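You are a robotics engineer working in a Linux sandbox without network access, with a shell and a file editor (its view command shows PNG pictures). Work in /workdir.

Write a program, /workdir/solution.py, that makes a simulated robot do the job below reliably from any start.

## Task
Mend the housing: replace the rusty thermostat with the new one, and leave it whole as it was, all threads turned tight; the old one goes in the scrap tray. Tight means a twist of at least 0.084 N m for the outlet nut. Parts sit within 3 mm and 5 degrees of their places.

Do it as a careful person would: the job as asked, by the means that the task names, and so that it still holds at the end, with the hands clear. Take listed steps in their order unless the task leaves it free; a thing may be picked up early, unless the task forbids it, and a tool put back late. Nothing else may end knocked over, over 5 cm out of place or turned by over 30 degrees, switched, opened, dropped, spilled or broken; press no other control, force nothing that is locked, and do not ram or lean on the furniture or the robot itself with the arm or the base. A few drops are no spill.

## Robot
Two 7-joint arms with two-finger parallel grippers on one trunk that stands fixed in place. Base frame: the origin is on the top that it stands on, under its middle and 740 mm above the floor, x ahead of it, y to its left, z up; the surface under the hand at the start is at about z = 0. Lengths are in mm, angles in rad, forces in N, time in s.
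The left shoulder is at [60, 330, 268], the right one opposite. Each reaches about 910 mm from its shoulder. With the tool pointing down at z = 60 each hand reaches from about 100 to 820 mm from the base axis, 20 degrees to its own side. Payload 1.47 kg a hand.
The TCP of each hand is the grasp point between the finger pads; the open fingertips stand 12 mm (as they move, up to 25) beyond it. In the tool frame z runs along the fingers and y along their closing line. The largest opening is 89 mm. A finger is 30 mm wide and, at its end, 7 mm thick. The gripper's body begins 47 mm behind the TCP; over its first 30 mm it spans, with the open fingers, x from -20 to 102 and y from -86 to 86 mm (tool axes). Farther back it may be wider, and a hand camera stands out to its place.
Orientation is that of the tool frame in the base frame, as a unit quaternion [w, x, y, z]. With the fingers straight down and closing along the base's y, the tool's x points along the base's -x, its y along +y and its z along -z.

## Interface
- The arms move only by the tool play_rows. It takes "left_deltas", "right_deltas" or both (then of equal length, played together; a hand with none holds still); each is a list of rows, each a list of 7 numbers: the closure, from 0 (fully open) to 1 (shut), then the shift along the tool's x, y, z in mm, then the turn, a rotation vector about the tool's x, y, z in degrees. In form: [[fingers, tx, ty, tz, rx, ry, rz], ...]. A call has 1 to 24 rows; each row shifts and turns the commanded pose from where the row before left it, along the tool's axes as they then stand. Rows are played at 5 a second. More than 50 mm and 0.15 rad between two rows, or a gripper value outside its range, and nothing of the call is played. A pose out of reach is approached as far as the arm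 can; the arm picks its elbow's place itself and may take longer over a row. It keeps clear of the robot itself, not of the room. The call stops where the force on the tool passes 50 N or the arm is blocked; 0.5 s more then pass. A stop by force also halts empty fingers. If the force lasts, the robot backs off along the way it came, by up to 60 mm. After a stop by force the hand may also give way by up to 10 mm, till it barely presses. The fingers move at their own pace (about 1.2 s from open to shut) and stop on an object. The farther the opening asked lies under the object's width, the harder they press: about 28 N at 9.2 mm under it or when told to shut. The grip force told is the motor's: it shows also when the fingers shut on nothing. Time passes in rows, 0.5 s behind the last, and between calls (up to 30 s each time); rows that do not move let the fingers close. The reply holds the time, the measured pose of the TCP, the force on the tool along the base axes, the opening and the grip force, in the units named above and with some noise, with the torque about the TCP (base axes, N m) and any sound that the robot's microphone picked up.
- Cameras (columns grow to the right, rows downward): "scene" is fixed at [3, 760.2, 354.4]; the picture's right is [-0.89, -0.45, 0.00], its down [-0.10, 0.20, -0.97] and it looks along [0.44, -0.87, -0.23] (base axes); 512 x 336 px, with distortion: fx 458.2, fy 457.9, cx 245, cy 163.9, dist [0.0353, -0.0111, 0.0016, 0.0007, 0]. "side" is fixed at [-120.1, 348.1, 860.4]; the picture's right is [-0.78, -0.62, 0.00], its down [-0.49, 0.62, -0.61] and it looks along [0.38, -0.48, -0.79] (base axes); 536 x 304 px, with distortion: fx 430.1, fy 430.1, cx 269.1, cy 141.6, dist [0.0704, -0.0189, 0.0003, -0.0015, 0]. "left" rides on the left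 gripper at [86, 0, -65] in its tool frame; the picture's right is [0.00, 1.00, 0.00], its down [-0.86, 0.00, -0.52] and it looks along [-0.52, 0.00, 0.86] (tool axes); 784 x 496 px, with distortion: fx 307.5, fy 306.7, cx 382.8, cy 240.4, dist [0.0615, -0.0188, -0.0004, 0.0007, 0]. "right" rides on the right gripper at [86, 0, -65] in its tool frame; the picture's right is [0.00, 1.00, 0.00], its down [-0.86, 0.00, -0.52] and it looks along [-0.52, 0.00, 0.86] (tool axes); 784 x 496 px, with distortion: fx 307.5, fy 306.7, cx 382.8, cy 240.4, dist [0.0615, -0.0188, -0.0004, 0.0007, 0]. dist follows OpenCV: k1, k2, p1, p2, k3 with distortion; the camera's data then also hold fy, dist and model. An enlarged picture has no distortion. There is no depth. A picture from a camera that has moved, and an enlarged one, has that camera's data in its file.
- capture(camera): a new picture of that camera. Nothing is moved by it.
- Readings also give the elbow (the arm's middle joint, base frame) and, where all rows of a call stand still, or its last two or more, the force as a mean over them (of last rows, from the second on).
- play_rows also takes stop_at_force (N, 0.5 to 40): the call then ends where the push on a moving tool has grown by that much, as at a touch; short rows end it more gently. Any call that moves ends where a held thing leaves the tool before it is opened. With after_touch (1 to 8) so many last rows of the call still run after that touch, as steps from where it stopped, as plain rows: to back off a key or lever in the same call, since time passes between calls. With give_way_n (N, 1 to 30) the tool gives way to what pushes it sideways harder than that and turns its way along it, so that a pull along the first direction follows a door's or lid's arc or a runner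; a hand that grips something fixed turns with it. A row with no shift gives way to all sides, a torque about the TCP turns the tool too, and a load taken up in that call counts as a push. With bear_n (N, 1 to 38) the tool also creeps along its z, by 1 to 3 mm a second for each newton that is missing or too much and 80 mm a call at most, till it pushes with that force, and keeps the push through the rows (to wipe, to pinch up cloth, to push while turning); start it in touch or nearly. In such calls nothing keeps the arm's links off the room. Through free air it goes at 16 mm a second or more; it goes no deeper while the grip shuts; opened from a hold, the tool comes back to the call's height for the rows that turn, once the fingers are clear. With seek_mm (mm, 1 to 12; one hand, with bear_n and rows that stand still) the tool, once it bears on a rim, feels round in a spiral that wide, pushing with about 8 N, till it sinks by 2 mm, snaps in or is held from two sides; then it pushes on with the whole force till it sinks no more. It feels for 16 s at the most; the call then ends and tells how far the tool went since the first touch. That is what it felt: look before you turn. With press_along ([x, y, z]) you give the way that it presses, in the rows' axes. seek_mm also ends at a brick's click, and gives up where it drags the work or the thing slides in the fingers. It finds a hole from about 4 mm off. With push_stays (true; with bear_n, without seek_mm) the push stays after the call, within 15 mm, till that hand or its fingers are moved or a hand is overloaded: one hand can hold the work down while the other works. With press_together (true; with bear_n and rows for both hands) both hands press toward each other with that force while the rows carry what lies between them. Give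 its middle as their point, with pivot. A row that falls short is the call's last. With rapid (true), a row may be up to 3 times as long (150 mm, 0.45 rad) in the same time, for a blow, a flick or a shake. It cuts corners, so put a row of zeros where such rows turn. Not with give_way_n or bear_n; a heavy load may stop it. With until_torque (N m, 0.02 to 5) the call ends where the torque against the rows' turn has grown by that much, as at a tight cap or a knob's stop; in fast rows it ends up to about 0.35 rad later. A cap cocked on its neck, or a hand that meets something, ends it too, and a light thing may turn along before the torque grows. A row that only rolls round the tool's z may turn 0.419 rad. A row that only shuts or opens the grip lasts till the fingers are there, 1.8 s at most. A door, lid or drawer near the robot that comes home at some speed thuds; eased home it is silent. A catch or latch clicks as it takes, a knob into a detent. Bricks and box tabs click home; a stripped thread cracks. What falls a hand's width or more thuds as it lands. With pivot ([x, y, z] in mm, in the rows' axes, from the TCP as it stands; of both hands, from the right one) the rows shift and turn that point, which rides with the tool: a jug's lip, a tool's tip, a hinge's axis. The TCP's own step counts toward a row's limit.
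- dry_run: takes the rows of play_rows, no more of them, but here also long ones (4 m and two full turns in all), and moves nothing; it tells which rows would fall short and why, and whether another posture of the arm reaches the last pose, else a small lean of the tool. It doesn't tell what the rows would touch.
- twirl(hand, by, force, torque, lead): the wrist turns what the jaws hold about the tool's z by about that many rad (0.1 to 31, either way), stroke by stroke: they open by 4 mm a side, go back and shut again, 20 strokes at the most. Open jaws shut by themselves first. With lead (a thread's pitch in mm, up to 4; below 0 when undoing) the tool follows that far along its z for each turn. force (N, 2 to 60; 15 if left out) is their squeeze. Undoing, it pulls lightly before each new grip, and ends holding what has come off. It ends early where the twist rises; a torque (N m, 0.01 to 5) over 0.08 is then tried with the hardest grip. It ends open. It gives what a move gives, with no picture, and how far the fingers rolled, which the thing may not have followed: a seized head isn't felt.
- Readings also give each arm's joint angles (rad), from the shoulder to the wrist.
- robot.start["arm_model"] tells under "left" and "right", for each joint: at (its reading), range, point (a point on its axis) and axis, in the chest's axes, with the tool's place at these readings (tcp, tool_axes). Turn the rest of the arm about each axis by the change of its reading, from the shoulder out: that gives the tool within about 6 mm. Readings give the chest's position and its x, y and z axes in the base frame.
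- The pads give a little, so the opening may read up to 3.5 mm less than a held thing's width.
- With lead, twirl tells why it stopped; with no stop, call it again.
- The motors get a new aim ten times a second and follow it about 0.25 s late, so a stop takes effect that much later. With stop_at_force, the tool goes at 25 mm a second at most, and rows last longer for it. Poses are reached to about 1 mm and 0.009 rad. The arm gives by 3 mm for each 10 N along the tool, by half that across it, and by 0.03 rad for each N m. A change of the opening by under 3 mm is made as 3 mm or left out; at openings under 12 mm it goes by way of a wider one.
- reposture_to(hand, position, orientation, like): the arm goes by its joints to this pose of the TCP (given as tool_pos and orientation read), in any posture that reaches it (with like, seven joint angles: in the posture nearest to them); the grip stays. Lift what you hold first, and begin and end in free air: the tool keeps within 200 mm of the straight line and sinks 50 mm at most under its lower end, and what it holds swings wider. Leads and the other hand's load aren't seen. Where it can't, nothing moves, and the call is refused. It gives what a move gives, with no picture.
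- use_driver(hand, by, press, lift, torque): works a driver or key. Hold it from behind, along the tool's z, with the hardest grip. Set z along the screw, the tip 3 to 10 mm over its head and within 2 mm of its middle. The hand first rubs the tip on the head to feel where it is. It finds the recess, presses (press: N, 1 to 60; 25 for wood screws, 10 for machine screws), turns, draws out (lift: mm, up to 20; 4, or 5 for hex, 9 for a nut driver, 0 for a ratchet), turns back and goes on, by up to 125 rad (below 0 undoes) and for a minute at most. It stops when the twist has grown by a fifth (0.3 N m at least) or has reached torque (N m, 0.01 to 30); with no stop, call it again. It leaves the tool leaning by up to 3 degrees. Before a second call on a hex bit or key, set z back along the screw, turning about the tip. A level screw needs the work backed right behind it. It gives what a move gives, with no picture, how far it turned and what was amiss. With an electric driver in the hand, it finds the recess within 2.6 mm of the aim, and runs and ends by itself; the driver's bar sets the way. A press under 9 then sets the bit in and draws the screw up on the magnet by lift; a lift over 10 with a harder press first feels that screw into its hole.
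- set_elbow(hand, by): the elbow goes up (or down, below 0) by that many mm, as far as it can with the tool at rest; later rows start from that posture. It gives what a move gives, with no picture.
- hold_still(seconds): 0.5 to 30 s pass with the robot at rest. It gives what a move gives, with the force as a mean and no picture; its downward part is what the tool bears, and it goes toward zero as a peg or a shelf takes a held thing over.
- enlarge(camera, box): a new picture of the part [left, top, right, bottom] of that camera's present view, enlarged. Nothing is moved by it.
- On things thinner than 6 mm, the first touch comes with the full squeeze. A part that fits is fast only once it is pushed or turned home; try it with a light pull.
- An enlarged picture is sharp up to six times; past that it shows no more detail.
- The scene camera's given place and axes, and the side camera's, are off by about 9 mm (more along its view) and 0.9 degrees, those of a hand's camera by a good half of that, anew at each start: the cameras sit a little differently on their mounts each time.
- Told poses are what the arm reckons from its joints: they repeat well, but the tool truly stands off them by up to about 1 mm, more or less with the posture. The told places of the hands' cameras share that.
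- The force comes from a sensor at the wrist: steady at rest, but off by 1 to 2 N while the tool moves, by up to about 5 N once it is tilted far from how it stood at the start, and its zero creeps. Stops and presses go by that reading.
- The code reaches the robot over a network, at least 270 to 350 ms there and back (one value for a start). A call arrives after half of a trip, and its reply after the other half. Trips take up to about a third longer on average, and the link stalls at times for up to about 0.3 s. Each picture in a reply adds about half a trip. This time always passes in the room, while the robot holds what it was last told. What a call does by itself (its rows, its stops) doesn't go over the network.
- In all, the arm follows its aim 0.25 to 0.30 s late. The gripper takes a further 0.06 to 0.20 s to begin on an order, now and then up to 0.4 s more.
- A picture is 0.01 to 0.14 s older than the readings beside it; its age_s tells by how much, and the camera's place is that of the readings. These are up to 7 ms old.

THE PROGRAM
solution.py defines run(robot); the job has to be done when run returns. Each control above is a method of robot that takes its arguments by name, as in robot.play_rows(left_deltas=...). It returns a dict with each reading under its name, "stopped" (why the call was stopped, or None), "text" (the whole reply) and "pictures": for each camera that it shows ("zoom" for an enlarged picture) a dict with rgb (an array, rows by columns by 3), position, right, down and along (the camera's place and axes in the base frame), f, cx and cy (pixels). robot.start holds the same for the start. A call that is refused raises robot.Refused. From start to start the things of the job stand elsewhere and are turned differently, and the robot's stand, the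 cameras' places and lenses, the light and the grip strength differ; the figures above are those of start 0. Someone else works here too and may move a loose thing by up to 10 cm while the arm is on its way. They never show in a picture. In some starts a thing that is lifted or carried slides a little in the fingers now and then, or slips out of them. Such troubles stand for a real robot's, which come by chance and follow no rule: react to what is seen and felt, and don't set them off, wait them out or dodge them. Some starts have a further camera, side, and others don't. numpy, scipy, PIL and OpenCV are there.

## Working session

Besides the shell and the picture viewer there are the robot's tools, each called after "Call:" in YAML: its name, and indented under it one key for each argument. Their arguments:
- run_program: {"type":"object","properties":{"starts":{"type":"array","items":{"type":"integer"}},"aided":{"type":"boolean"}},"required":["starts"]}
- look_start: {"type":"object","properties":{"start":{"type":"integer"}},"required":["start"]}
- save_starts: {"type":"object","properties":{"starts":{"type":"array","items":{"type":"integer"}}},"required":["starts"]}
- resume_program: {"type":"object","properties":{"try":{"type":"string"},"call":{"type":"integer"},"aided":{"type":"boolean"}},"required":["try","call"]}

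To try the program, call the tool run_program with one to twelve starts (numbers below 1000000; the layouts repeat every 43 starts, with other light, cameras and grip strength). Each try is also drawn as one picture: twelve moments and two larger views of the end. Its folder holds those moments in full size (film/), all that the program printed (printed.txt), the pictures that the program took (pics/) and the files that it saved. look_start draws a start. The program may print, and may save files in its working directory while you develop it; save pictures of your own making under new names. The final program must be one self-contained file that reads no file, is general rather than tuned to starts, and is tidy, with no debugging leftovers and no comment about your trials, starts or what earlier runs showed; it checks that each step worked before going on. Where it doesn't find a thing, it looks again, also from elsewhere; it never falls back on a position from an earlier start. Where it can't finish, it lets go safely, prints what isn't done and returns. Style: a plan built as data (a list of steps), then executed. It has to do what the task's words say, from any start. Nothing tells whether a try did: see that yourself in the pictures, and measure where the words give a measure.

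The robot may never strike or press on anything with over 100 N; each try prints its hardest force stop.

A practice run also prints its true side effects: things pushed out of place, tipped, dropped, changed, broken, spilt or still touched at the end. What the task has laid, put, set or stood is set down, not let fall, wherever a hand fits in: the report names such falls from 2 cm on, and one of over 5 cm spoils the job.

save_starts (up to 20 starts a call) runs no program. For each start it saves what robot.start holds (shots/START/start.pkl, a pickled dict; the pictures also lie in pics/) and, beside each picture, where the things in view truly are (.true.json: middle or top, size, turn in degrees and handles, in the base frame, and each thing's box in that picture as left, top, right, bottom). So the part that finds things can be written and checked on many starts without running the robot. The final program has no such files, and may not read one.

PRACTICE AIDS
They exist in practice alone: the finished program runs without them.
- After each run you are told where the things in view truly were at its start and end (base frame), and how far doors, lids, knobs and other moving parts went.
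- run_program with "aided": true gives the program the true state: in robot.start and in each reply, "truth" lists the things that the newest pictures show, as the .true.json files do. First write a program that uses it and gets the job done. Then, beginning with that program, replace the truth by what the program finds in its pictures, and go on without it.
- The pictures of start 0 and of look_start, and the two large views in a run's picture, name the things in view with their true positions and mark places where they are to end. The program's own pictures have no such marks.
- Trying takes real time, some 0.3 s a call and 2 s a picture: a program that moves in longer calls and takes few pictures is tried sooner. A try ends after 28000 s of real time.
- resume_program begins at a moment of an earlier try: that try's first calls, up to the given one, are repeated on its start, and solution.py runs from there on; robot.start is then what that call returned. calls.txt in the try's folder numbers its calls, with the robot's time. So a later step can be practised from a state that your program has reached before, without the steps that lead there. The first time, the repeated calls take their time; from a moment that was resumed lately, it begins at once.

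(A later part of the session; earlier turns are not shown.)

```bash
cd /workdir && cat src/30_arm.py src/90_debug.py
```

```text
# ---------------------------------------------------------------- the arm

FULL_OPENING = 88.8
CAMERA = pose_of((86.2, 0, -64.0), (0, -31.13, 0)) @ upright(0, 0, 0, 90)
TRAVEL_HEIGHT = 205.0
ROLL_RANGE = 145.0


class Setback(Exception):
    """Something went otherwise than planned; the step may be tried again."""


class Arm:
    """One arm: it keeps the commanded pose, and how far the tool truly stands off it."""

    def __init__(self, robot, side):
        self.robot, self.side = robot, side
        self.sign = 1 if side == "left" else -1
        self.readings = dict(robot.start)
        joint = robot.start["arm_model"][side]["point"][1]
        self.shoulder = np.add(robot.start["chest position"], np.array(joint) @ robot.start["chest axes"])
        self.command = self.told()
        self.error = np.zeros(6)
        self.opening = self.width
        self.mount = np.eye(4)

    def reading(self, name):
        return self.readings[f"{self.side}_{name}"]

    def told(self):
        w, x, y, z = self.reading("orientation")
        return pose_of(self.reading("tool_pos"), Rotation.from_quat([x, y, z, w]).as_rotvec(degrees=True))

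    @property
    def width(self):
        return float(self.reading("gripper_width"))

    @property
    def pose(self):
        return nudged(self.command, self.error)

    def easy_yaw(self, position):
        """The tool's yaw at a place with the last joint in the middle of its range."""
        x, y = np.subtract(position[:2], self.shoulder[:2])
        return math.degrees(math.atan2(y, x)) + 180

    def roll(self, pose):
        """About how far the last joint is turned from its middle at a tool pose."""
        return wrap(yaw_of(pose) - self.easy_yaw(pose[:3, 3]))

    def reaches(self, pose):
        wrist = apply(pose, (0, 0, -225)) - self.shoulder
        return length(wrist) < 706 and length(wrist[:2]) > 140

    def row(self, shift=(0, 0, 0), turn=(0, 0, 0)):
        closure = float(np.clip(1 - self.opening / FULL_OPENING, 0, 1))
        return [closure] + [round(float(value), 1) for value in (*shift, *turn)]

    def rows_through(self, goals, step):
        """Rows from the commanded pose through the goals that keep the last joint off its stops."""
        rows, now = [], self.command
        joint = self.sign * math.degrees(self.reading("joint angles")[6])
        yaw = self.easy_yaw(now[:3, 3]) + joint + wrap(self.roll(now) - joint)
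        for goal in goals:
            start, goal = now, nudged(goal, -self.error)
            sweep = self.easy_yaw(goal[:3, 3]) + self.roll(goal) - yaw
            lean = turn_of(upright(0, 0, 0, -sweep) @ goal @ inverse(start))
            way = goal[:3, 3] - start[:3, 3]
            count = math.ceil(max(length(way) / step, math.hypot(sweep, length(lean)) / 8.2, 1))
            for share in np.arange(1, count + 1) / count:
                between = nudged(nudged(start, [*way * share, *lean * share]), [0, 0, 0, 0, 0, sweep * share])
                change = inverse(now) @ between
                rows.append(self.row(change[:3, 3], turn_of(change)))
                now = now @ pose_of(rows[-1][1:4], rows[-1][4:])
            yaw += sweep
        return rows

    def play(self, rows, **options):
        """Play rows. Returns why they were stopped, or None."""
        for first in range(0, len(rows), 24):
            batch, before = rows[first:first + 24], self.told()
            reply = self.robot.play_rows(**{self.side + "_deltas": batch}, **options)
            self.readings.update(reply)
            end = functools.reduce(lambda pose, row: pose @ pose_of(row[1:4], row[4:]), batch, self.command)
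            if reply["stopped"]:
                self.catch_up(before, end)
                return reply["stopped"]
            self.command = end
        return None

    def catch_up(self, before, end):
        """Work out where the commanded pose was left by a call that stopped short of its end."""
        told, way = self.told(), unit(end[:3, 3] - self.command[:3, 3])
        guess = shifted(self.command, *way * (way @ (told[:3, 3] - before[:3, 3])))
        if length(turn_of(inverse(self.command) @ end)) > 3:
            guess = nudged(guess, [0, 0, 0, 0, 0, yaw_of(told) - yaw_of(guess)])
        astray = length(guess[:3, 3] - told[:3, 3]) > 3 or length(turn_of(inverse(guess) @ told)) > 2
        self.command = told if astray else guess

    def move(self, *goals, step=45.0):
        """Go through free air."""
        stopped = self.play(self.rows_through(goals, step))
        if stopped:
            raise Setback(f"the {self.side} arm was stopped: {stopped}")
        if length(self.told()[:3, 3] - self.command[:3, 3]) > 8:
            self.command = self.told()
            raise Setback(f"the {self.side} arm fell short of its goal")

    def travel(self, goal, height=TRAVEL_HEIGHT):
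        """Go up, over and down to a pose."""
        now = self.pose
        if apart(now, goal) < 4 and length(turn_of(inverse(now) @ goal)) < 10:
            return self.move(goal)
        over = [shifted(pose, dz=height - pose[2, 3]) for pose in (now, goal) if pose[2, 3] < height - 1]
        return self.move(*over, goal)

    def feel(self, goal, force=4.0, step=4.0):
        """Go slowly to a pose. Returns whether something was met on the way."""
        return self.play(self.rows_through([goal], step), stop_at_force=force) is not None

    def grip(self, opening):
        self.opening = opening
        self.play([self.row()])

    def look(self, free=True):
        """A picture of the hand camera. In free air its place also tells where the tool stands."""
        picture = self.robot.capture(camera=self.side)["pictures"][self.side]
        axes = Rotation.from_matrix(np.c_[picture["right"], picture["down"], picture["along"]])
        told = pose_of(picture["position"], axes.as_rotvec(degrees=True))
        tool = told @ inverse(CAMERA)
        if free:
            self.error = np.r_[tool[:3, 3] - self.command[:3, 3], turn_of(tool @ inverse(self.command))]
        return View(picture, told @ self.mount, fingers(self.width).at(tool), tool)




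# ================================================================ development harness
import pickle, os, sys, time, traceback, inspect
np.set_printoptions(suppress=True, precision=2, linewidth=200)
_ALL = {p.name: p for p in (HOUSING, TRAY, *NUTS, OUTLET, GASKET, RUSTY, NEW)}
_S = dict(calls=0, t=0.0, pics=0, truth=[])
def _f(p): return f"[{p[0,3]:.1f} {p[1,3]:.1f} {p[2,3]:.1f} y{yaw_of(p):.1f} t{min(tilt_of(p),180-tilt_of(p)) if tilt_of(p)>150 else tilt_of(p):.1f}]"
class _Rob:
    def __init__(s, r): s._r = r; s.start = r.start; s.Refused = r.Refused
    def __getattr__(s, n):
        f = getattr(s._r, n)
        def g(**k):
            _S['calls'] += 1
            rep = f(**k)
            _S['t'] = rep.get('time', _S['t']); _S['truth'] = rep.get('truth', _S['truth']); _S['last'] = rep
            return rep
        return g
def _who(n=2):
    return '<'.join(fr.function for fr in inspect.stack(0)[1:8] if not fr.function.startswith('_') and fr.function not in ('attempt','run','<genexpr>','<listcomp>'))[:40]
_play = Arm.play
def _dplay(self, rows, **o):
    r = _play(self, rows, **o)
    ex = [l[:110] for l in _S['last']['text'].split('\n') if not l.startswith(('left', 'right', 'chest', 'time'))]
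    print(f"{_S['t']:6.1f} #{_S['calls']} {self.side[0]} {_who():28s} {_f(self.pose)} told-cmd {self.told()[:3,3]-self.command[:3,3]} F {self.reading('wrist_force')} Tz {self.reading('wrist_torque')[2]} w {self.width} q7 {math.degrees(self.reading('joint angles')[6]):.0f} el {[int(v) for v in self.reading('elbow')]}", *ex)
    return r
Arm.play = _dplay
_look = Arm.look
def _dlook(self, free=True):
    v = _look(self, free); _S['pics'] += 1; v.n = _S['calls']
    pic = dict(_S['last']['pictures'][self.side]); pic['rgb'] = cv2.imencode('.png', np.asarray(pic['rgb']))[1]
    pickle.dump(dict(pic=pic, pose=v.pose, tool=v.tool, w=self.width, truth=_S['truth']), open(f"v{v.n}.pkl", 'wb'))
    print(f"       #{v.n} look err {self.error}", ' '.join(f"<{t['name']} {t['centre']} {t['yaw']} {t['tilt']}>" for t in _S['truth'] if 'centre' in t and not any(k in t['name'] for k in ('leaflet', 'board', 'tray'))))
    return v
Arm.look = _dlook
_fit = fit; _FITS = []
def fit(model, pose, views, spread, screen=Model(), reaches=(14, 6, 3, 2, 2)):
    p, s = _fit(model, pose, views, spread, screen, reaches)
    if len(reaches) > 3:
        name = next((k for k, q in _ALL.items() if q.model is model), 'model')
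        print(f"           fit {name} {_f(p)} sup {s:.2f} moved {p[:3,3]-pose[:3,3]}")
        _FITS.append((views[0].n, name, p, s, pose))
    return p, s
def _state(job):
    enc = lambda d: {k.name: v for k, v in d.items()}
    st = {k: v for k, v in job.__dict__.items() if k not in ('arms', 'arm', 'table', 'poses', 'scores', 'seated', 'held')}
    return dict(rest=st, arms=[{k: v for k, v in a.__dict__.items() if k != 'robot'} for a in job.arms], arm=job.arm and job.arm.side,
                table=job.table.__dict__, poses=enc(job.poses), scores=enc(job.scores), seated=[p.name for p in job.seated], held=job.held and job.held.name, calls=_S['calls'])
def _restore(robot, path):
    st = pickle.load(open(path, 'rb')); job = Job.__new__(Job); job.__dict__.update(st['rest'])
    job.arms = []
    for d in st['arms']:
        a = Arm.__new__(Arm); a.__dict__.update(d); a.robot = robot; job.arms.append(a)
    job.arm = next((a for a in job.arms if a.side == st['arm']), None)
    job.table = TableMap(); job.table.__dict__.update(st['table'])
    job.poses = {_ALL[k]: v for k, v in st['poses'].items()}; job.scores = {_ALL[k]: v for k, v in st['scores'].items()}
    job.seated = {_ALL[k] for k in st['seated']}; job.held = _ALL.get(st['held']); _S['calls'] = st['calls']
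    return job
_attempt = attempt
def attempt(job, *step):
    i = [s[0] for s in PLAN].index(step[0])
    pickle.dump(_state(job), open(f'state{i}.pkl', 'wb'))
    print(f"=== STEP {i} {step[0]} after call {_S['calls']} t {_S['t']} cpu {time.process_time():.0f}")
    if i >= _STOP: raise KeyboardInterrupt
    r = _attempt(job, *step)
    if i == 2: print('MOUNT', job.arm.mount[:3, 3], turn_of(job.arm.mount), _f(job.poses[HOUSING]), {k.name: (_f(job.poses[k]), round(v, 2)) for k, v in job.scores.items()})
    return r
_run = run
def run(robot):
    global Job
    robot = _Rob(robot)
    try:
        if _RESUME:
            job = _restore(robot, _RESUME[0]); _S['job'] = job
            if _EXPERIMENT: _EXPERIMENT(job)
            else:
                for step in PLAN[_RESUME[1]:]:
                    if not attempt(job, *step): print('NOT DONE'); break
        else: _run(robot)
    except KeyboardInterrupt: print('STOPPED HERE', _S['calls'])
    except Exception: traceback.print_exc(file=sys.stdout)
    pickle.dump(_FITS, open('fits.pkl', 'wb')); print('END', _S['t'], _S['calls'], 'pics', _S['pics'], 'cpu', time.process_time())
_STOP = 99; _RESUME = None; _EXPERIMENT = None
```

```bash
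cd /workdir && cat src/40_job.py
```

```text
# ---------------------------------------------------------------- the job

SEEN = 0.5              # the least share of its edges that a part must show
PITCH = 1.25            # of the studs' thread
STROKE = 240.0
TIGHT = 0.084
ON_TABLE = (2, 2, 0.5, 0.2, 0.2, 2)
IN_HAND = (2, 2, 4, 2, 2, 2)
SPIRAL = [(0, 0), (0, 0)] + [(r * math.cos(a), r * math.sin(a)) for r in (0.6, 1.2) for a in np.arange(6) * 1.05 + r]


def levelled(pose, z=0.0):
    return upright(*pose[:2, 3], z, yaw_of(pose))


class Job:
    """What is known of the work, and the steps that change it."""

    def __init__(self, robot):
        self.arms = [Arm(robot, side) for side in ("left", "right")]
        self.arm = None
        self.table = TableMap()
        self.poses = {}                 # where each thing was last seen
        self.scores = {}                # how well it showed while the table was surveyed
        self.seated = {RUSTY, GASKET, OUTLET, *NUTS}
        self.held, self.hold = None, None       # the part in the hand and its pose in tool axes

    # ---- seeing

    def pose(self, part):
        if part is self.held:
            return self.arm.pose @ self.hold
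        return self.poses[HOUSING] @ part.seat if part in self.seated else self.poses[part]

    def assembly(self):
        """The housing with all that sits on it."""
        models = [HOUSING.model]
        for part in self.seated:
            coloured = part in (OUTLET, GASKET)
            models.append((part.model if coloured else part.model.plain()).at(part.seat))
        return total(models)

    def screen(self, view, part):
        """Whatever may stand in front of a part."""
        others = [p for p in (HOUSING, *self.seated) if p is not part]
        models = [p.model.blind().at(self.pose(p)) for p in others]
        if self.held not in (None, part):
            models.append(self.load().blind().at(view.tool @ self.hold))
        return total(models)

    def load(self):
        """The held part, with the gasket if that clings to it."""
        if self.held is OUTLET and GASKET not in self.seated and self.poses.get(GASKET) is None:
            return OUTLET.model + GASKET.model.blind().at(upright(0, 0, -3))
        return self.held.model

    def follow(self, part, view, guess=None, spread=ON_TABLE):
        """Measure a part that is about where it is expected. Returns its pose, or None."""
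        if guess is None:
            guess = levelled(self.pose(part), 0 if part is HOUSING else self.pose(part)[2, 3])
        pose, support = fit(part.model, guess, [view], spread, self.screen(view, part), (10, 5, 3, 2, 2))
        return pose if support >= SEEN else None

    def follow_housing(self, view):
        pose = self.follow(HOUSING, view)
        if pose is None:
            raise Setback("the housing is not where it was")
        self.poses[HOUSING] = pose

    def spot(self, part, view, around, radius):
        """Look for a thing on the table. Returns whether it was found."""
        if part is HOUSING:
            load = self.load().blind().at(view.tool @ self.hold) if self.held else Model()
            pose, score = recognise(view, part, self.assembly(), around, radius, load)
            if score >= SEEN and not self.seated & {OUTLET, GASKET}:
                turned = yaw_of(pose) - yaw_of(self.poses[HOUSING])
                pose = pose @ upright(0, 0, 0, wrap(turned, 180) - turned)
        else:
            pose, score = recognise(view, part, part.model, around, radius, self.screen(view, part))
        if score >= SEEN:
            self.poses[part] = pose
        return score >= SEEN

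    def lookouts(self, part):
        """Tool poses to look for a thing from, with the middle and radius of the search."""
        arm, housing = self.arm, self.poses[HOUSING][:3, 3]
        if part in self.poses:
            place = self.poses[part][:3, 3]
            yield self.above(place, TRAVEL_HEIGHT), place, 130
            yield self.above(place, 300, arm.easy_yaw(place)), place, 220
        middle = (housing + arm.shoulder) / 2
        for place in (housing, middle + 0.3 * (housing - middle)):
            for roll in (-110, 0, 110):
                yield self.above(place, 340, arm.easy_yaw(place) + roll), place, 450

    def locate(self, part):
        """Go over a thing and find it, from elsewhere if need be."""
        for lookout, around, radius in self.lookouts(part):
            self.go(lookout)
            view = self.arm.look()
            if self.held:
                self.follow_hold(view)
            if part is HOUSING and apart(lookout, self.poses[HOUSING]) < 120:
                pose = self.follow(HOUSING, view)
                if pose is not None:
                    self.poses[HOUSING] = pose
                    return view
            if self.spot(part, view, around, radius):
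                return view
        raise Setback(f"the {part.name} is nowhere to be seen")

    def follow_hold(self, view):
        """Measure how the held part sits in the hand."""
        self.check_hold()
        if self.held in NUTS:
            return
        pose = self.follow(self.held, view, view.tool @ self.hold, IN_HAND)
        if pose is None:
            pose = self.follow(self.held, view, shifted(view.tool @ self.hold, dz=-6), IN_HAND)
        if pose is not None:
            self.hold = inverse(view.tool) @ pose

    def check_hold(self):
        if self.held and self.arm.width < self.held.width - 5:
            part, self.poses[self.held] = self.held, levelled(self.pose(self.held))
            self.held = None
            raise Setback(f"the {part.name} has slipped out of the fingers")

    # ---- moving about

    def above(self, place, height, yaw=None):
        """A tool pose over a place, or as near it as the arm reaches."""
        arm = self.arm
        if yaw is None:
            roll = wrap(yaw_of(arm.pose) - arm.easy_yaw(place))
            yaw = arm.easy_yaw(place) + np.clip(roll, -130, 130)
        way = np.subtract(place[:2], arm.shoulder[:2])
        limit = math.sqrt(680 ** 2 - (height + 225 - arm.shoulder[2]) ** 2)
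        return pointing_down((*arm.shoulder[:2] + unit(way) * np.clip(length(way), 170, limit), height), yaw)

    def head_room(self):
        """For each cell of the table, how far it is from anything that may be tall."""
        free = self.table.bare | self.table.low | self.table.disc(self.poses[HOUSING][:3, 3], 100)
        for centre in [arm.shoulder for arm in self.arms] + [np.zeros(2)]:
            free &= ~self.table.disc(centre, 90)
        return self.table.room(free)

    def go(self, goal):
        """Travel to a pose, and high up if something tall may stand on the way."""
        way = np.linspace(self.arm.pose[:2, 3], goal[:2, 3], 20)
        height = TRAVEL_HEIGHT
        if length(way[-1] - way[0]) > 60 and self.table.at(self.head_room(), way).min() < 25:
            far = np.linalg.norm(way - self.arm.shoulder[:2], axis=1).max()
            height = np.clip(math.sqrt(max(695 ** 2 - far ** 2, 0)) + self.arm.shoulder[2] - 225, height, 345)
        try:
            self.arm.travel(goal, height)
        finally:
            self.check_hold()

    def ease(self, tool, room):
        """How comfortable a tool pose is for the wrist and the camera."""
        camera = self.table.at(room, apply(tool, (85, 0, -65))[:2])
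        roll = abs(self.arm.roll(tool))
        return min(camera, 70) - 0.1 * roll - 3 * max(0, roll - ROLL_RANGE + 10)

    def easiest(self, part, pose, hold):
        """Of the tool poses that have a part at a pose or one that looks the same, the easiest."""
        room = self.head_room()
        tools = [pose @ upright(0, 0, 0, turn) @ inverse(hold) for turn in np.arange(0, 360, part.period)]
        return max(tools, key=lambda tool: self.ease(tool, room))

    def nearest(self, part, pose, hold):
        """Of the same poses, the one that needs the least turn of the hand."""
        turned = yaw_of(self.arm.pose) - yaw_of(pose @ inverse(hold))
        return pose @ upright(0, 0, 0, turned - wrap(turned, part.period)) @ inverse(hold)

    def free_spot(self, part):
        """A pose on the bare table at which a part can be set down and fetched again."""
        table, arm, housing = self.table, self.arm, self.poses[HOUSING][:3, 3]
        free = table.bare & ~table.disc(housing, 88)
        for other, pose in self.poses.items():
            if other not in (part, HOUSING, TRAY) and other not in self.seated and pose is not None:
                free &= ~table.disc(pose[:3, 3], other.radius)
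        head_room = np.minimum(self.head_room(), np.linalg.norm(table.cells - housing[:2], axis=2) - 60)
        reach = np.linalg.norm(table.cells - arm.shoulder[:2], axis=2)
        score = (2 * np.minimum(table.room(free) - part.radius, 25) + np.minimum(head_room, 90)
                 - 0.15 * np.linalg.norm(table.cells - housing[:2], axis=2) - 500 * ((reach < 220) | (reach > 620)))
        x, y = table.cells[np.unravel_index(np.argmax(score), score.shape)]
        now = yaw_of(self.pose(part))
        places = [upright(x, y, 0, now + turn) for turn in range(-90, 91, 15)]
        return max(places, key=lambda place: self.ease(place @ inverse(self.hold), head_room)
                   - 0.1 * abs(wrap(yaw_of(place) - now)))

    # ---- handling

    def grasp(self, part, grasp=None, choose=None):
        """Find a part and shut the fingers on it."""
        arm, seated = self.arm, part in self.seated
        hold = inverse(part.grasp if grasp is None else grasp)
        arm.opening = part.opening
        view = self.locate(HOUSING if seated else part)
        pose = self.measure(part, view) if seated else self.poses[part]
        self.go(shifted((choose or self.easiest)(part, pose, hold), dz=part.hover))
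        view = arm.look()
        if seated:
            self.follow_housing(view)
        pose = self.measure(part, view, pose)
        tool = self.nearest(part, pose, hold)
        arm.move(shifted(tool, dz=part.hover - 8))
        if arm.feel(tool, 5) and arm.pose[2, 3] > tool[2, 3] + 2.5:
            raise Setback(f"the fingers met something on the way to the {part.name}")
        arm.grip(0)
        if abs(arm.width - part.width) > 3:
            raise Setback(f"the fingers have not got the {part.name}")
        self.seated.discard(part)
        self.held, self.hold = part, inverse(arm.pose) @ tool @ hold

    def measure(self, part, view, guess=None):
        """The pose of a part that stands on the table or sits on the housing."""
        place = self.pose(part)
        if guess is None:
            guesses = [place @ upright(0, 0, 0, turn) for turn in (range(0, 60, 15) if part in NUTS else [0])]
        else:
            guesses = [upright(*place[:3, 3], yaw_of(guess))]
        spread = (1, 1, 1, 0.2, 0.2, 5) if part in self.seated else (2, 2, 0.5, 0.2, 0.2, 5)
        screen = self.screen(view, part)
        pose, support = max((fit(part.model, guess, [view], spread, screen, (8, 5, 3, 2, 2)) for guess in guesses),
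                            key=lambda result: result[1])
        if support < SEEN:
            raise Setback(f"the {part.name} is not where it was")
        if part in NUTS and part in self.seated:
            return upright(*place[:3, 3], yaw_of(pose))
        return levelled(pose, place[2, 3])

    def lift(self, height):
        """Draw the held part straight up, gently."""
        stuck = self.arm.feel(shifted(self.arm.pose, dz=height), 12)
        self.check_hold()
        if stuck:
            raise Setback(f"the {self.held.name} sticks")

    def set_down(self, place):
        """Lower the held part to a pose until it touches, and let go."""
        arm, part = self.arm, self.held
        self.go(shifted(place, dz=35) @ inverse(self.hold))
        self.follow_hold(arm.look())
        tool = place @ inverse(self.hold)
        arm.move(shifted(tool, dz=18))
        touched = arm.feel(shifted(tool, dz=-3), 3.5, step=2)
        self.check_hold()
        if touched and arm.pose[2, 3] > tool[2, 3] + 11:
            self.table.bare &= ~self.table.disc(place[:3, 3], 50)
            raise Setback(f"something is in the way of the {part.name}")
        self.let_go(place)

    def let_go(self, place):
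        part, self.held = self.held, None
        self.poses[part] = place
        self.arm.grip(part.opening)
        self.arm.move(shifted(self.arm.pose, dz=part.hover), step=20)

    def line_up(self, height, aside=(0, 0), tries=4):
        """Bring the held part exactly over its seat by sight. Returns the tool's pose at the seat."""
        arm, part = self.arm, self.held
        for attempt in range(tries + 1):
            tool = shifted(self.nearest(part, levelled(self.poses[HOUSING], self.poses[HOUSING][2, 3]) @ part.seat,
                                        self.hold), *aside)
            goal = shifted(tool, dz=height)
            ends = [(-STUD, 0, 0), (STUD, 0, 0)] if part.period == 360 else [(0, 0, 0)]
            off = np.abs(apply(goal @ self.hold, ends) - apply(arm.pose @ self.hold, ends))
            if attempt == tries or (attempt and off[:, :2].max() < 0.2 and off[:, 2].max() < 1.0):
                return tool
            arm.move(goal, step=15)
            view = arm.look()
            self.follow_hold(view)
            self.follow_housing(view)

    def insert(self, depth):
        """Lower the held part onto the housing until it is at most that far over its seat."""
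        arm, part = self.arm, self.held
        self.locate(HOUSING)
        self.go(shifted(self.easiest(part, self.poses[HOUSING] @ part.seat, self.hold), dz=max(part.entry + 18, 42)))
        view = arm.look()
        self.follow_hold(view)
        self.follow_housing(view)
        for aside in SPIRAL:
            tool = self.line_up(part.entry + 4, aside)
            arm.feel(shifted(tool, dz=depth - 4), 4, step=2)
            self.check_hold()
            if arm.pose[2, 3] - tool[2, 3] < depth:
                return
            arm.move(shifted(arm.pose, dz=tool[2, 3] + part.entry + 4 - arm.pose[2, 3]), step=4)
        raise Setback(f"the {part.name} does not go onto its seat")

    def stroke(self, sweep, fresh=True, **options):
        """Turn the held nut along its thread, after taking a new grip if fresh."""
        arm, count, rows = self.arm, round(abs(sweep) / 24), []
        roll = (0, 0, -math.copysign(24, sweep))
        if fresh:
            arm.opening = 21
            rows = [arm.row()] + [arm.row(turn=np.negative(roll))] * count
            arm.opening = 0
            rows.append(arm.row())
        rises = np.diff(np.round(np.linspace(0, PITCH * sweep / 360, count + 1), 1))
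        return arm.play(rows + [arm.row((0, 0, -rise), roll) for rise in rises], **options)

    def start_of_stroke(self, sweep):
        """A chooser of the grasp on a nut that leaves the wrist room for a stroke."""
        def choose(part, pose, hold):
            tools = [pose @ upright(0, 0, 0, turn) @ inverse(hold) for turn in np.arange(0, 360, part.period)]
            return min(tools, key=lambda tool: abs(self.arm.roll(tool) + sweep / 2))
        return choose

    # ---- the steps

    def find_housing(self):
        for x, y in ((290, 150), (430, 150), (230, 220)):
            for arm in self.arms:
                position = (x, arm.sign * y, 400)
                arm.travel(pointing_down(position, arm.easy_yaw(position) - arm.sign * 135), 340)
                self.survey(arm.look(), 3)
            if self.scores.get(HOUSING, 0) >= SEEN:
                return
        raise Setback("the housing is nowhere to be seen")

    def survey(self, view, slack):
        self.table.add(view)
        for part, model in ((HOUSING, self.assembly()), (NEW, NEW.model), (TRAY, TRAY.model)):
            if part is HOUSING and self.arm:
                continue
            pose, score = recognise(view, part, model, (450, 0), 480, slack=slack)
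            if score >= max(SEEN, self.scores.get(part, 0)):
                self.poses[part], self.scores[part] = levelled(pose), score

    def choose_arm(self):
        """The nearer arm on the side of the gasket's tab works; the other waits out of the way."""
        def cost(arm):
            x, y, _ = apply(inverse(self.poses[HOUSING]), arm.shoulder)
            return y > 0, math.hypot(x, y)
        self.arm, idle = sorted(self.arms, key=cost)
        position = idle.shoulder + (430, -20 * idle.sign, 230)
        idle.move(pointing_down(position, idle.easy_yaw(position) - idle.sign * 135))

    def calibrate(self):
        """Find how the camera truly sits on the hand, from views of the housing all round."""
        arm, model, told, seen = self.arm, self.assembly(), [], []
        arm.mount = np.eye(4)
        for roll in (-120, 0, 120):
            place = self.poses[HOUSING][:3, 3]
            arm.travel(pointing_down((*place[:2], 215), arm.easy_yaw(place) + arm.sign * roll), 340)
            view = arm.look()
            pose, score = recognise(view, HOUSING, model, place, 130, slack=3)
            if score < SEEN:
                self.locate(HOUSING)
                raise Setback("the housing is not where it was")
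            pose, _ = fit(model, pose, [view], (2, 2, 3, 0.7, 0.7, 1), reaches=(6, 3, 2, 2, 2))
            self.poses[HOUSING] = levelled(pose)
            told.append(view.pose)
            seen.append(inverse(view.pose) @ pose)
            self.survey(view, 3)

        def misfit(x):
            marks = oblong(70, -100, 100, -100, 100)
            return np.ravel([apply(camera @ pose_of(x[3:6], x[6:]) @ housing, marks)
                             - apply(upright(x[0], x[1], 0, x[2]), marks) for camera, housing in zip(told, seen)])

        housing = self.poses[HOUSING]
        result = least_squares(misfit, [*housing[:2, 3], yaw_of(housing)] + [0] * 6)
        if np.abs(result.fun).max() > 1.2:
            raise Setback("the views of the housing disagree")
        arm.mount = pose_of(result.x[3:6], result.x[6:])
        self.poses[HOUSING] = upright(*result.x[:2], 0, result.x[2])

    def unscrew(self, part):
        arm = self.arm
        if part in self.seated:
            self.grasp(part, choose=self.start_of_stroke(STROKE))
            for count in range(16):
                self.stroke(STROKE, fresh=count > 0)
                if count >= 9:
                    before = arm.pose
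                    if not arm.feel(shifted(before, dz=7), 3.5, step=1.5):
                        break
                    arm.move(before)
            else:
                raise Setback(f"the {part.name} does not come off")
            self.lift(10)
        self.lay_aside(part)

    def lay_aside(self, part):
        if part in self.seated:
            self.grasp(part)
            self.lift(part.entry + 6)
        if part is self.held:
            self.set_down(self.free_spot(part))
        self.locate(part)

    def take_off_outlet(self):
        if OUTLET in self.seated:
            self.grasp(OUTLET)
            self.lift(GASKET.entry + 6)
        if self.held is OUTLET and GASKET in self.seated:
            view = self.arm.look()
            if colour_share(view, GASKET.model, shifted(self.pose(OUTLET), dz=-3)) > 0.7:
                self.seated.discard(GASKET)
                self.poses[GASKET] = None
        self.lay_aside(OUTLET)

    def take_off_gasket(self):
        if self.poses.get(GASKET, True) is not None:
            self.lay_aside(GASKET)

    def tray_place(self, grasp):
        """Where in the tray the old thermostat can be set with this grasp, or None."""
        arm, tray = self.arm, levelled(self.poses[TRAY])
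        towards = apply(inverse(tray), arm.shoulder)[:2]
        for limit in (15, 25, 34):
            x, y, _ = apply(tray, (*np.clip(towards, -limit, limit), 0))
            place = upright(x, y, 4, arm.easy_yaw((x, y)) - yaw_of(grasp))
            if all(arm.reaches(shifted(place, dz=dz) @ grasp) for dz in (0, 45)):
                return place
        return None

    def scrap(self):
        arm = self.arm
        if self.held is not RUSTY:
            self.locate(TRAY)
            grasps = [leaning_grasp(pitch) for pitch in (0, 15, 25, 35, 42, 48)]
            self.grasp(RUSTY, next((g for g in grasps if self.tray_place(g) is not None), grasps[-1]))
            self.lift(42)
        place = self.tray_place(inverse(self.hold))
        if place is None:
            raise Setback("the scrap tray is out of reach")
        over = shifted(place, dz=45) @ inverse(self.hold)
        half = nudged(over, [*(arm.pose[:2, 3] - over[:2, 3]) / 2, 0, 0, 0, 0])
        arm.move(shifted(arm.pose, dz=35), shifted(half, dz=arm.pose[2, 3] + 35 - half[2, 3]), over)
        self.set_down(place)
        view = arm.look()
        self.follow(RUSTY, view)
        arm.move(shifted(half, dz=TRAVEL_HEIGHT - half[2, 3]))

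    def put_on(self, part):
        if part is GASKET and self.poses[GASKET] is None:
            return
        if part is not self.held:
            self.grasp(part)
            self.lift(15)
        self.insert(1.5)
        self.let_go(self.poses[HOUSING] @ part.seat)
        view = self.arm.look()
        self.follow_housing(view)
        seat = self.poses[HOUSING] @ part.seat
        pose = self.follow(part, view, seat, (1, 1, 1.5, 1.5, 1.5, 2))
        self.seated.add(part)
        if part is OUTLET:
            self.seated.add(GASKET)
        if pose is None or length(pose[:3, 3] - seat[:3, 3]) > 1.8 or tilt_of(inverse(seat) @ pose) > 2.5:
            raise Setback(f"the {part.name} does not sit right")

    def screw_on(self, part):
        if part is not self.held:
            self.grasp(part)
            self.lift(15)
        self.insert(10.5)
        raise KeyboardInterrupt

    def recover(self):
        """Get the hand clear after a setback."""
        arm = self.arm
        if arm is None:
            return
        if self.held is None:
            arm.grip(max(arm.opening, min(arm.width + 12, FULL_OPENING)))
        if arm.pose[2, 3] < 150:
            arm.feel(shifted(arm.pose, dz=40), 12)


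def leaning_grasp(pitch):
    """A grasp on a thermostat's bridge with the fingers leaning, their lower corner just clear of it."""
    slope = max(math.tan(math.radians(pitch)), 1e-6)
    middle = (min(30 * math.cos(math.radians(pitch)), 10 / slope) - 10 * slope) / 2
    return pointing_down((middle, 0, 31.3), 0, pitch) @ pose_of((15, 0, -25))


PLAN = [
    ("find the housing", Job.find_housing),
    ("choose the arm", Job.choose_arm),
    ("calibrate the hand camera", Job.calibrate),
    ("take off the first nut", Job.unscrew, NUTS[0]),
    ("take off the second nut", Job.unscrew, NUTS[1]),
    ("take off the outlet", Job.take_off_outlet),
    ("take off the gasket", Job.take_off_gasket),
    ("put the rusty thermostat in the scrap tray", Job.scrap),
    ("seat the new thermostat", Job.put_on, NEW),
    ("put the gasket back", Job.put_on, GASKET),
    ("put the outlet back", Job.put_on, OUTLET),
    ("screw on the first nut", Job.screw_on, NUTS[0]),
    ("screw on the second nut", Job.screw_on, NUTS[1]),
]


def attempt(job, title, action, *parts):
    for _ in range(4):
        try:
            action(job, *parts)
            print("done:", title)
            return True
        except Setback as setback:
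            print(f"setback ({title}): {setback}")
            job.recover()
    return False


def run(robot):
    job = Job(robot)
    for index, step in enumerate(PLAN):
        if not attempt(job, *step):
            print("NOT DONE:", "; ".join(title for title, *_ in PLAN[index:]))
            return
```

```bash
cd /workdir && for s in 10 20 12 31 7; do echo "--- $s"; grep -v "fit \|look err" runs/012_start$s/printed.txt | cut -c1-260; done
```

```text
--- 10
=== STEP 0 find the housing after call 0 t 0.0 cpu 1
   2.4 #1 l move<travel<find_housing     [292.9 144.7 392.6 y5.6 t0.8] told-cmd [0. 0. 0.] F [-0.1, 0.3, 0.1] Tz 0.0 w 88.8 q7 -138 el [-39, 389, 543] the left forearm leant on something, up to 61 N hardest press of base, trunk or arm so far: 60 N stops so far
setback (find the housing): the left arm was stopped: stopped in row 3 (left hand): the arm was blocked (forearm on something outside); the commanded pose is now the measured one
   3.5 #2 l move<travel<find_housing     [290.0 150.0 400.0 y6.9 t0.0] told-cmd [-0.03  0.06  0.03] F [0.3, 0.1, 0.2] Tz 0.0 w 88.8 q7 -138 el [-42, 390, 541] hardest press of base, trunk or arm so far: 60 N stops so far: 1
  17.2 #5 r move<travel<find_housing     [290.0 -150.0 400.0 y-7.0 t0.0] told-cmd [-0.49  0.25 -0.1 ] F [0.0, -0.1, 0.0] Tz -0.01 w 88.8 q7 -112 el [75, -492, 516] hardest press of base, trunk or arm so far: 60 N stops so far: 1
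done: find the housing
=== STEP 1 choose the arm after call 6 t 17.2 cpu 5
  21.8 #7 l move<choose_arm              [490.0 310.1 498.1 y42.3 t0.0] told-cmd [0.27 1.26 0.54] F [0.0, 0.0, 0.2] Tz 0.0 w 88.8 q7 -135 el [116, 326, 560] hardest press of base, trunk or arm so far: 60 N stops so far: 1
done: choose the arm
=== STEP 2 calibrate the hand camera after call 7 t 21.8 cpu 5
  24.8 #8 r move<travel<calibrate        [503.2 20.9 215.0 y-21.6 t0.0] told-cmd [-0.01  0.11 -0.04] F [-0.1, 0.1, -0.2] Tz -0.01 w 88.8 q7 -134 el [129, -176, 513] hardest press of base, trunk or arm so far: 60 N stops so far: 1
  33.3 #10 r move<travel<calibrate        [502.6 23.5 215.0 y-141.4 t0.1] told-cmd [ 0.16 -0.09  0.77] F [0.0, 0.3, 0.1] Tz -0.01 w 88.8 q7 -25 el [103, -125, 478] hardest press of base, trunk or arm so far: 60 N stops so far: 1
  41.5 #12 r move<travel<calibrate        [492.5 29.1 215.0 y99.7 t0.0] told-cmd [ 0.56 -0.36  0.26] F [-0.1, 0.2, 0.0] Tz -0.02 w 88.8 q7 86 el [82, -77, 425] hardest press of base, trunk or arm so far: 60 N stops so far: 1
done: calibrate the hand camera
MOUNT [  3.86   0.07 -10.27] [-0.   -0.43  1.98] [499.6 29.5 0.0 y-2.1 t0.0] {'housing': ('[499.6 29.5 0.0 y-2.1 t0.0]', 0.71), 'new thermostat': ('[350.5 52.0 0.0 y21.9 t0.0]', 0.93), 'scrap tray': ('[822.8 64.6 0.0 y89.8 t0.0]', 0.91)}
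=== STEP 3 take off the first nut after call 13 t 41.5 cpu 13
STOPPED HERE 13
END 41.5 13 pics 5 cpu 13.420623972
--- 20
=== STEP 0 find the housing after call 0 t 0.0 cpu 0
   2.5 #1 l move<travel<find_housing     [335.3 158.4 377.6 y3.9 t0.5] told-cmd [0. 0. 0.] F [-0.4, -0.1, 0.0] Tz 0.0 w 88.8 q7 -143 el [-15, 386, 550] the left forearm leant on something, up to 51 N hardest press of base, trunk or arm so far: 50 N stops so fa
setback (find the housing): the left arm was stopped: stopped in row 5 (left hand): the arm was blocked (forearm on something outside); the commanded pose is now the measured one
   3.8 #2 l move<travel<find_housing     [290.0 150.0 400.0 y6.9 t0.1] told-cmd [-0.5  -1.86 -2.2 ] F [-0.4, -0.2, -0.1] Tz -0.01 w 88.8 q7 -136 el [-36, 398, 540] the left forearm leant on something, up to 41 N hardest press of base, trunk or arm so far: 50 N
   8.9 #4 r move<travel<find_housing     [290.0 -150.0 400.0 y-6.9 t0.0] told-cmd [-0.2  -0.13  0.02] F [-0.2, 0.2, -0.2] Tz -0.01 w 88.8 q7 -125 el [9, -450, 536] the left forearm leant on something, up to 47 N hardest press of base, trunk or arm so far: 50 N
done: find the housing
=== STEP 1 choose the arm after call 5 t 8.9 cpu 6
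  14.0 #6 l move<choose_arm              [490.2 310.0 497.9 y42.3 t0.0] told-cmd [0.47 0.55 0.3 ] F [-0.6, -0.1, -0.2] Tz -0.01 w 88.8 q7 -135 el [118, 327, 559] the left forearm leant on something, up to 43 N hardest press of base, trunk or arm so far: 50 N s
done: choose the arm
=== STEP 2 calibrate the hand camera after call 6 t 14.0 cpu 6
  17.2 #7 r move<travel<calibrate        [557.1 25.9 215.0 y-24.3 t0.0] told-cmd [-0.26  0.63 -0.65] F [0.3, 0.3, 0.3] Tz 0.0 w 88.8 q7 -127 el [193, -189, 495] hardest press of base, trunk or arm so far: 50 N stops so far: 1
  25.8 #9 r move<travel<calibrate        [556.1 27.1 215.0 y-144.3 t0.0] told-cmd [-0.64  0.09  0.15] F [0.3, 0.3, 0.3] Tz 0.0 w 88.8 q7 -14 el [173, -161, 485] hardest press of base, trunk or arm so far: 50 N stops so far: 1
  33.0 #11 r move<travel<calibrate        [545.4 25.6 215.0 y96.3 t0.0] told-cmd [-0.33  0.54  0.75] F [0.3, 0.1, 0.2] Tz -0.01 w 88.8 q7 98 el [147, -127, 467] hardest press of base, trunk or arm so far: 50 N stops so far: 1
done: calibrate the hand camera
MOUNT [ -4.21   0.23 -12.3 ] [ 0.03  1.15 -1.6 ] [550.3 29.4 0.0 y1.1 t0.0] {'housing': ('[550.3 29.4 0.0 y1.1 t0.0]', 0.77), 'scrap tray': ('[870.9 61.9 0.0 y-0.8 t0.0]', 0.88)}
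=== STEP 3 take off the first nut after call 12 t 33.0 cpu 13
STOPPED HERE 12
END 33.0 12 pics 5 cpu 13.296096549
--- 12
=== STEP 0 find the housing after call 0 t 0.0 cpu 1
   1.1 #1 l move<travel<find_housing     [290.0 150.0 400.0 y7.0 t0.0] told-cmd [-0.37 -0.12 -0.6 ] F [0.4, -0.1, -0.4] Tz 0.0 w 88.8 q7 -142 el [-59, 369, 537]
  26.0 #6 r move<travel<find_housing     [289.9 -150.0 400.0 y-7.0 t0.0] told-cmd [ 0.25 -0.07  0.1 ] F [-0.2, -0.2, 0.3] Tz 0.0 w 88.8 q7 -129 el [-7, -433, 538]
done: find the housing
=== STEP 1 choose the arm after call 7 t 26.0 cpu 6
  31.9 #8 l move<choose_arm              [489.8 310.0 498.0 y42.3 t0.0] told-cmd [-0.36 -0.43 -0.31] F [0.0, -0.3, -0.2] Tz 0.0 w 88.8 q7 -135 el [118, 326, 560]
done: choose the arm
=== STEP 2 calibrate the hand camera after call 8 t 31.9 cpu 6
  34.9 #9 r move<travel<calibrate        [499.7 29.4 215.0 y-20.8 t0.0] told-cmd [-0.42  0.3  -0.44] F [-0.3, 0.4, 0.1] Tz 0.01 w 88.8 q7 -123 el [163, -222, 525]
  43.1 #11 r move<travel<calibrate        [498.0 30.9 215.0 y-140.6 t0.0] told-cmd [ 0.07 -0.83  0.66] F [0.0, 0.0, 0.4] Tz 0.0 w 88.8 q7 -7 el [150, -206, 523]
  51.0 #13 r move<travel<calibrate        [501.0 32.9 215.0 y99.4 t0.0] told-cmd [0.14 0.32 0.45] F [0.0, 0.0, 0.3] Tz 0.0 w 88.8 q7 107 el [136, -180, 513]
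done: calibrate the hand camera
MOUNT [1.28 1.41 7.32] [ 0.64 -0.19  0.42] [500.0 30.8 0.0 y-0.7 t0.0] {'housing': ('[500.0 30.8 0.0 y-0.7 t0.0]', 0.77), 'new thermostat': ('[340.1 106.4 0.0 y98.3 t0.0]', 0.94), 'scrap tray': ('[818.6 61.5 0.0 y-0.3 t0.0]', 0.92)}
=== STEP 3 take off the first nut after call 14 t 51.0 cpu 14
STOPPED HERE 14
END 51.0 14 pics 5 cpu 14.331431281
--- 31
=== STEP 0 find the housing after call 0 t 0.0 cpu 1
   1.4 #1 l move<travel<find_housing     [290.0 150.0 400.0 y7.0 t0.0] told-cmd [-0.22  0.44  0.4 ] F [-0.4, -0.1, 0.6] Tz 0.0 w 88.8 q7 -142 el [-58, 369, 537]
  26.4 #6 r move<travel<find_housing     [290.0 -150.0 400.0 y-7.0 t0.0] told-cmd [-0.23  0.31 -0.6 ] F [0.2, -0.1, 0.1] Tz 0.0 w 88.8 q7 -120 el [30, -465, 532]
done: find the housing
=== STEP 1 choose the arm after call 7 t 26.4 cpu 7
  31.7 #8 l move<choose_arm              [490.0 310.1 498.1 y42.4 t0.1] told-cmd [ 0.07  1.14 -0.04] F [-0.1, 0.1, 0.2] Tz -0.01 w 88.8 q7 -135 el [116, 326, 560]
done: choose the arm
=== STEP 2 calibrate the hand camera after call 8 t 31.7 cpu 7
  34.5 #9 r move<travel<calibrate        [454.7 23.5 215.0 y-18.1 t0.0] told-cmd [ 0.44 -0.76 -0.51] F [0.1, 0.4, -0.1] Tz 0.0 w 88.8 q7 -125 el [124, -233, 542]
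  42.3 #11 r move<travel<calibrate        [453.2 26.3 215.0 y-137.8 t0.1] told-cmd [ 0.78 -0.93 -0.1 ] F [0.1, 0.1, -0.1] Tz -0.01 w 88.8 q7 -8 el [117, -221, 539]
  50.2 #13 r move<travel<calibrate        [445.4 29.8 215.0 y103.1 t0.0] told-cmd [ 0.75 -0.7  -0.02] F [0.8, -0.1, -0.2] Tz 0.0 w 88.8 q7 108 el [97, -205, 536]
done: calibrate the hand camera
MOUNT [-2.14 -0.42 -5.94] [ 0.1   1.26 -1.08] [450.1 30.2 0.0 y1.1 t0.0] {'housing': ('[450.1 30.2 0.0 y1.1 t0.0]', 0.76), 'scrap tray': ('[778.6 51.6 0.0 y89.4 t0.0]', 0.94)}
=== STEP 3 take off the first nut after call 14 t 50.2 cpu 13
STOPPED HERE 14
END 50.2 14 pics 5 cpu 13.380828781
--- 7
=== STEP 0 find the housing after call 0 t 0.0 cpu 1
  10.7 #2 l move<travel<find_housing     [290.0 150.0 400.0 y7.0 t0.0] told-cmd [-0.03  0.61 -0.1 ] F [-0.1, 0.0, -0.1] Tz 0.0 w 88.8 q7 -163 el [-96, 249, 508]
  16.6 #4 r move<travel<find_housing     [290.0 -150.0 400.0 y-7.0 t0.0] told-cmd [-0.49  0.13 -0.5 ] F [-0.3, 0.0, 0.0] Tz -0.01 w 88.8 q7 -140 el [-51, -380, 539]
done: find the housing
=== STEP 1 choose the arm after call 5 t 16.6 cpu 6
  21.1 #6 l move<choose_arm              [490.1 309.9 498.0 y42.4 t0.1] told-cmd [-0.82  0.56 -0.2 ] F [-0.2, -0.2, -0.2] Tz 0.0 w 88.8 q7 -135 el [114, 329, 561]
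done: choose the arm
=== STEP 2 calibrate the hand camera after call 6 t 21.1 cpu 6
  24.3 #7 r move<travel<calibrate        [550.5 33.0 215.0 y-23.5 t0.0] told-cmd [-0.29 -0.01 -0.31] F [0.1, -0.1, -0.6] Tz 0.01 w 88.8 q7 -116 el [219, -234, 500]
  32.9 #9 r move<travel<calibrate        [553.3 32.7 215.0 y-143.7 t0.1] told-cmd [-0.39  0.17 -0.31] F [0.2, -0.3, -0.3] Tz -0.01 w 88.8 q7 -2 el [206, -211, 498]
  41.1 #11 r move<travel<calibrate        [550.8 25.3 215.0 y95.9 t0.0] told-cmd [-0.6   0.27  1.01] F [0.3, 0.0, 0.3] Tz 0.0 w 88.8 q7 113 el [186, -194, 501]
done: calibrate the hand camera
MOUNT [-2.12  0.94 -7.77] [-0.23 -0.61  0.87] [549.9 29.9 0.0 y-1.2 t0.0] {'housing': ('[549.9 29.9 0.0 y-1.2 t0.0]', 0.79), 'new thermostat': ('[228.9 221.7 0.0 y109.4 t0.0]', 0.91), 'scrap tray': ('[870.7 62.1 0.0 y-0.4 t0.0]', 0.97)}
=== STEP 3 take off the first nut after call 12 t 41.1 cpu 13
STOPPED HERE 12
END 41.1 12 pics 5 cpu 13.415113827
```

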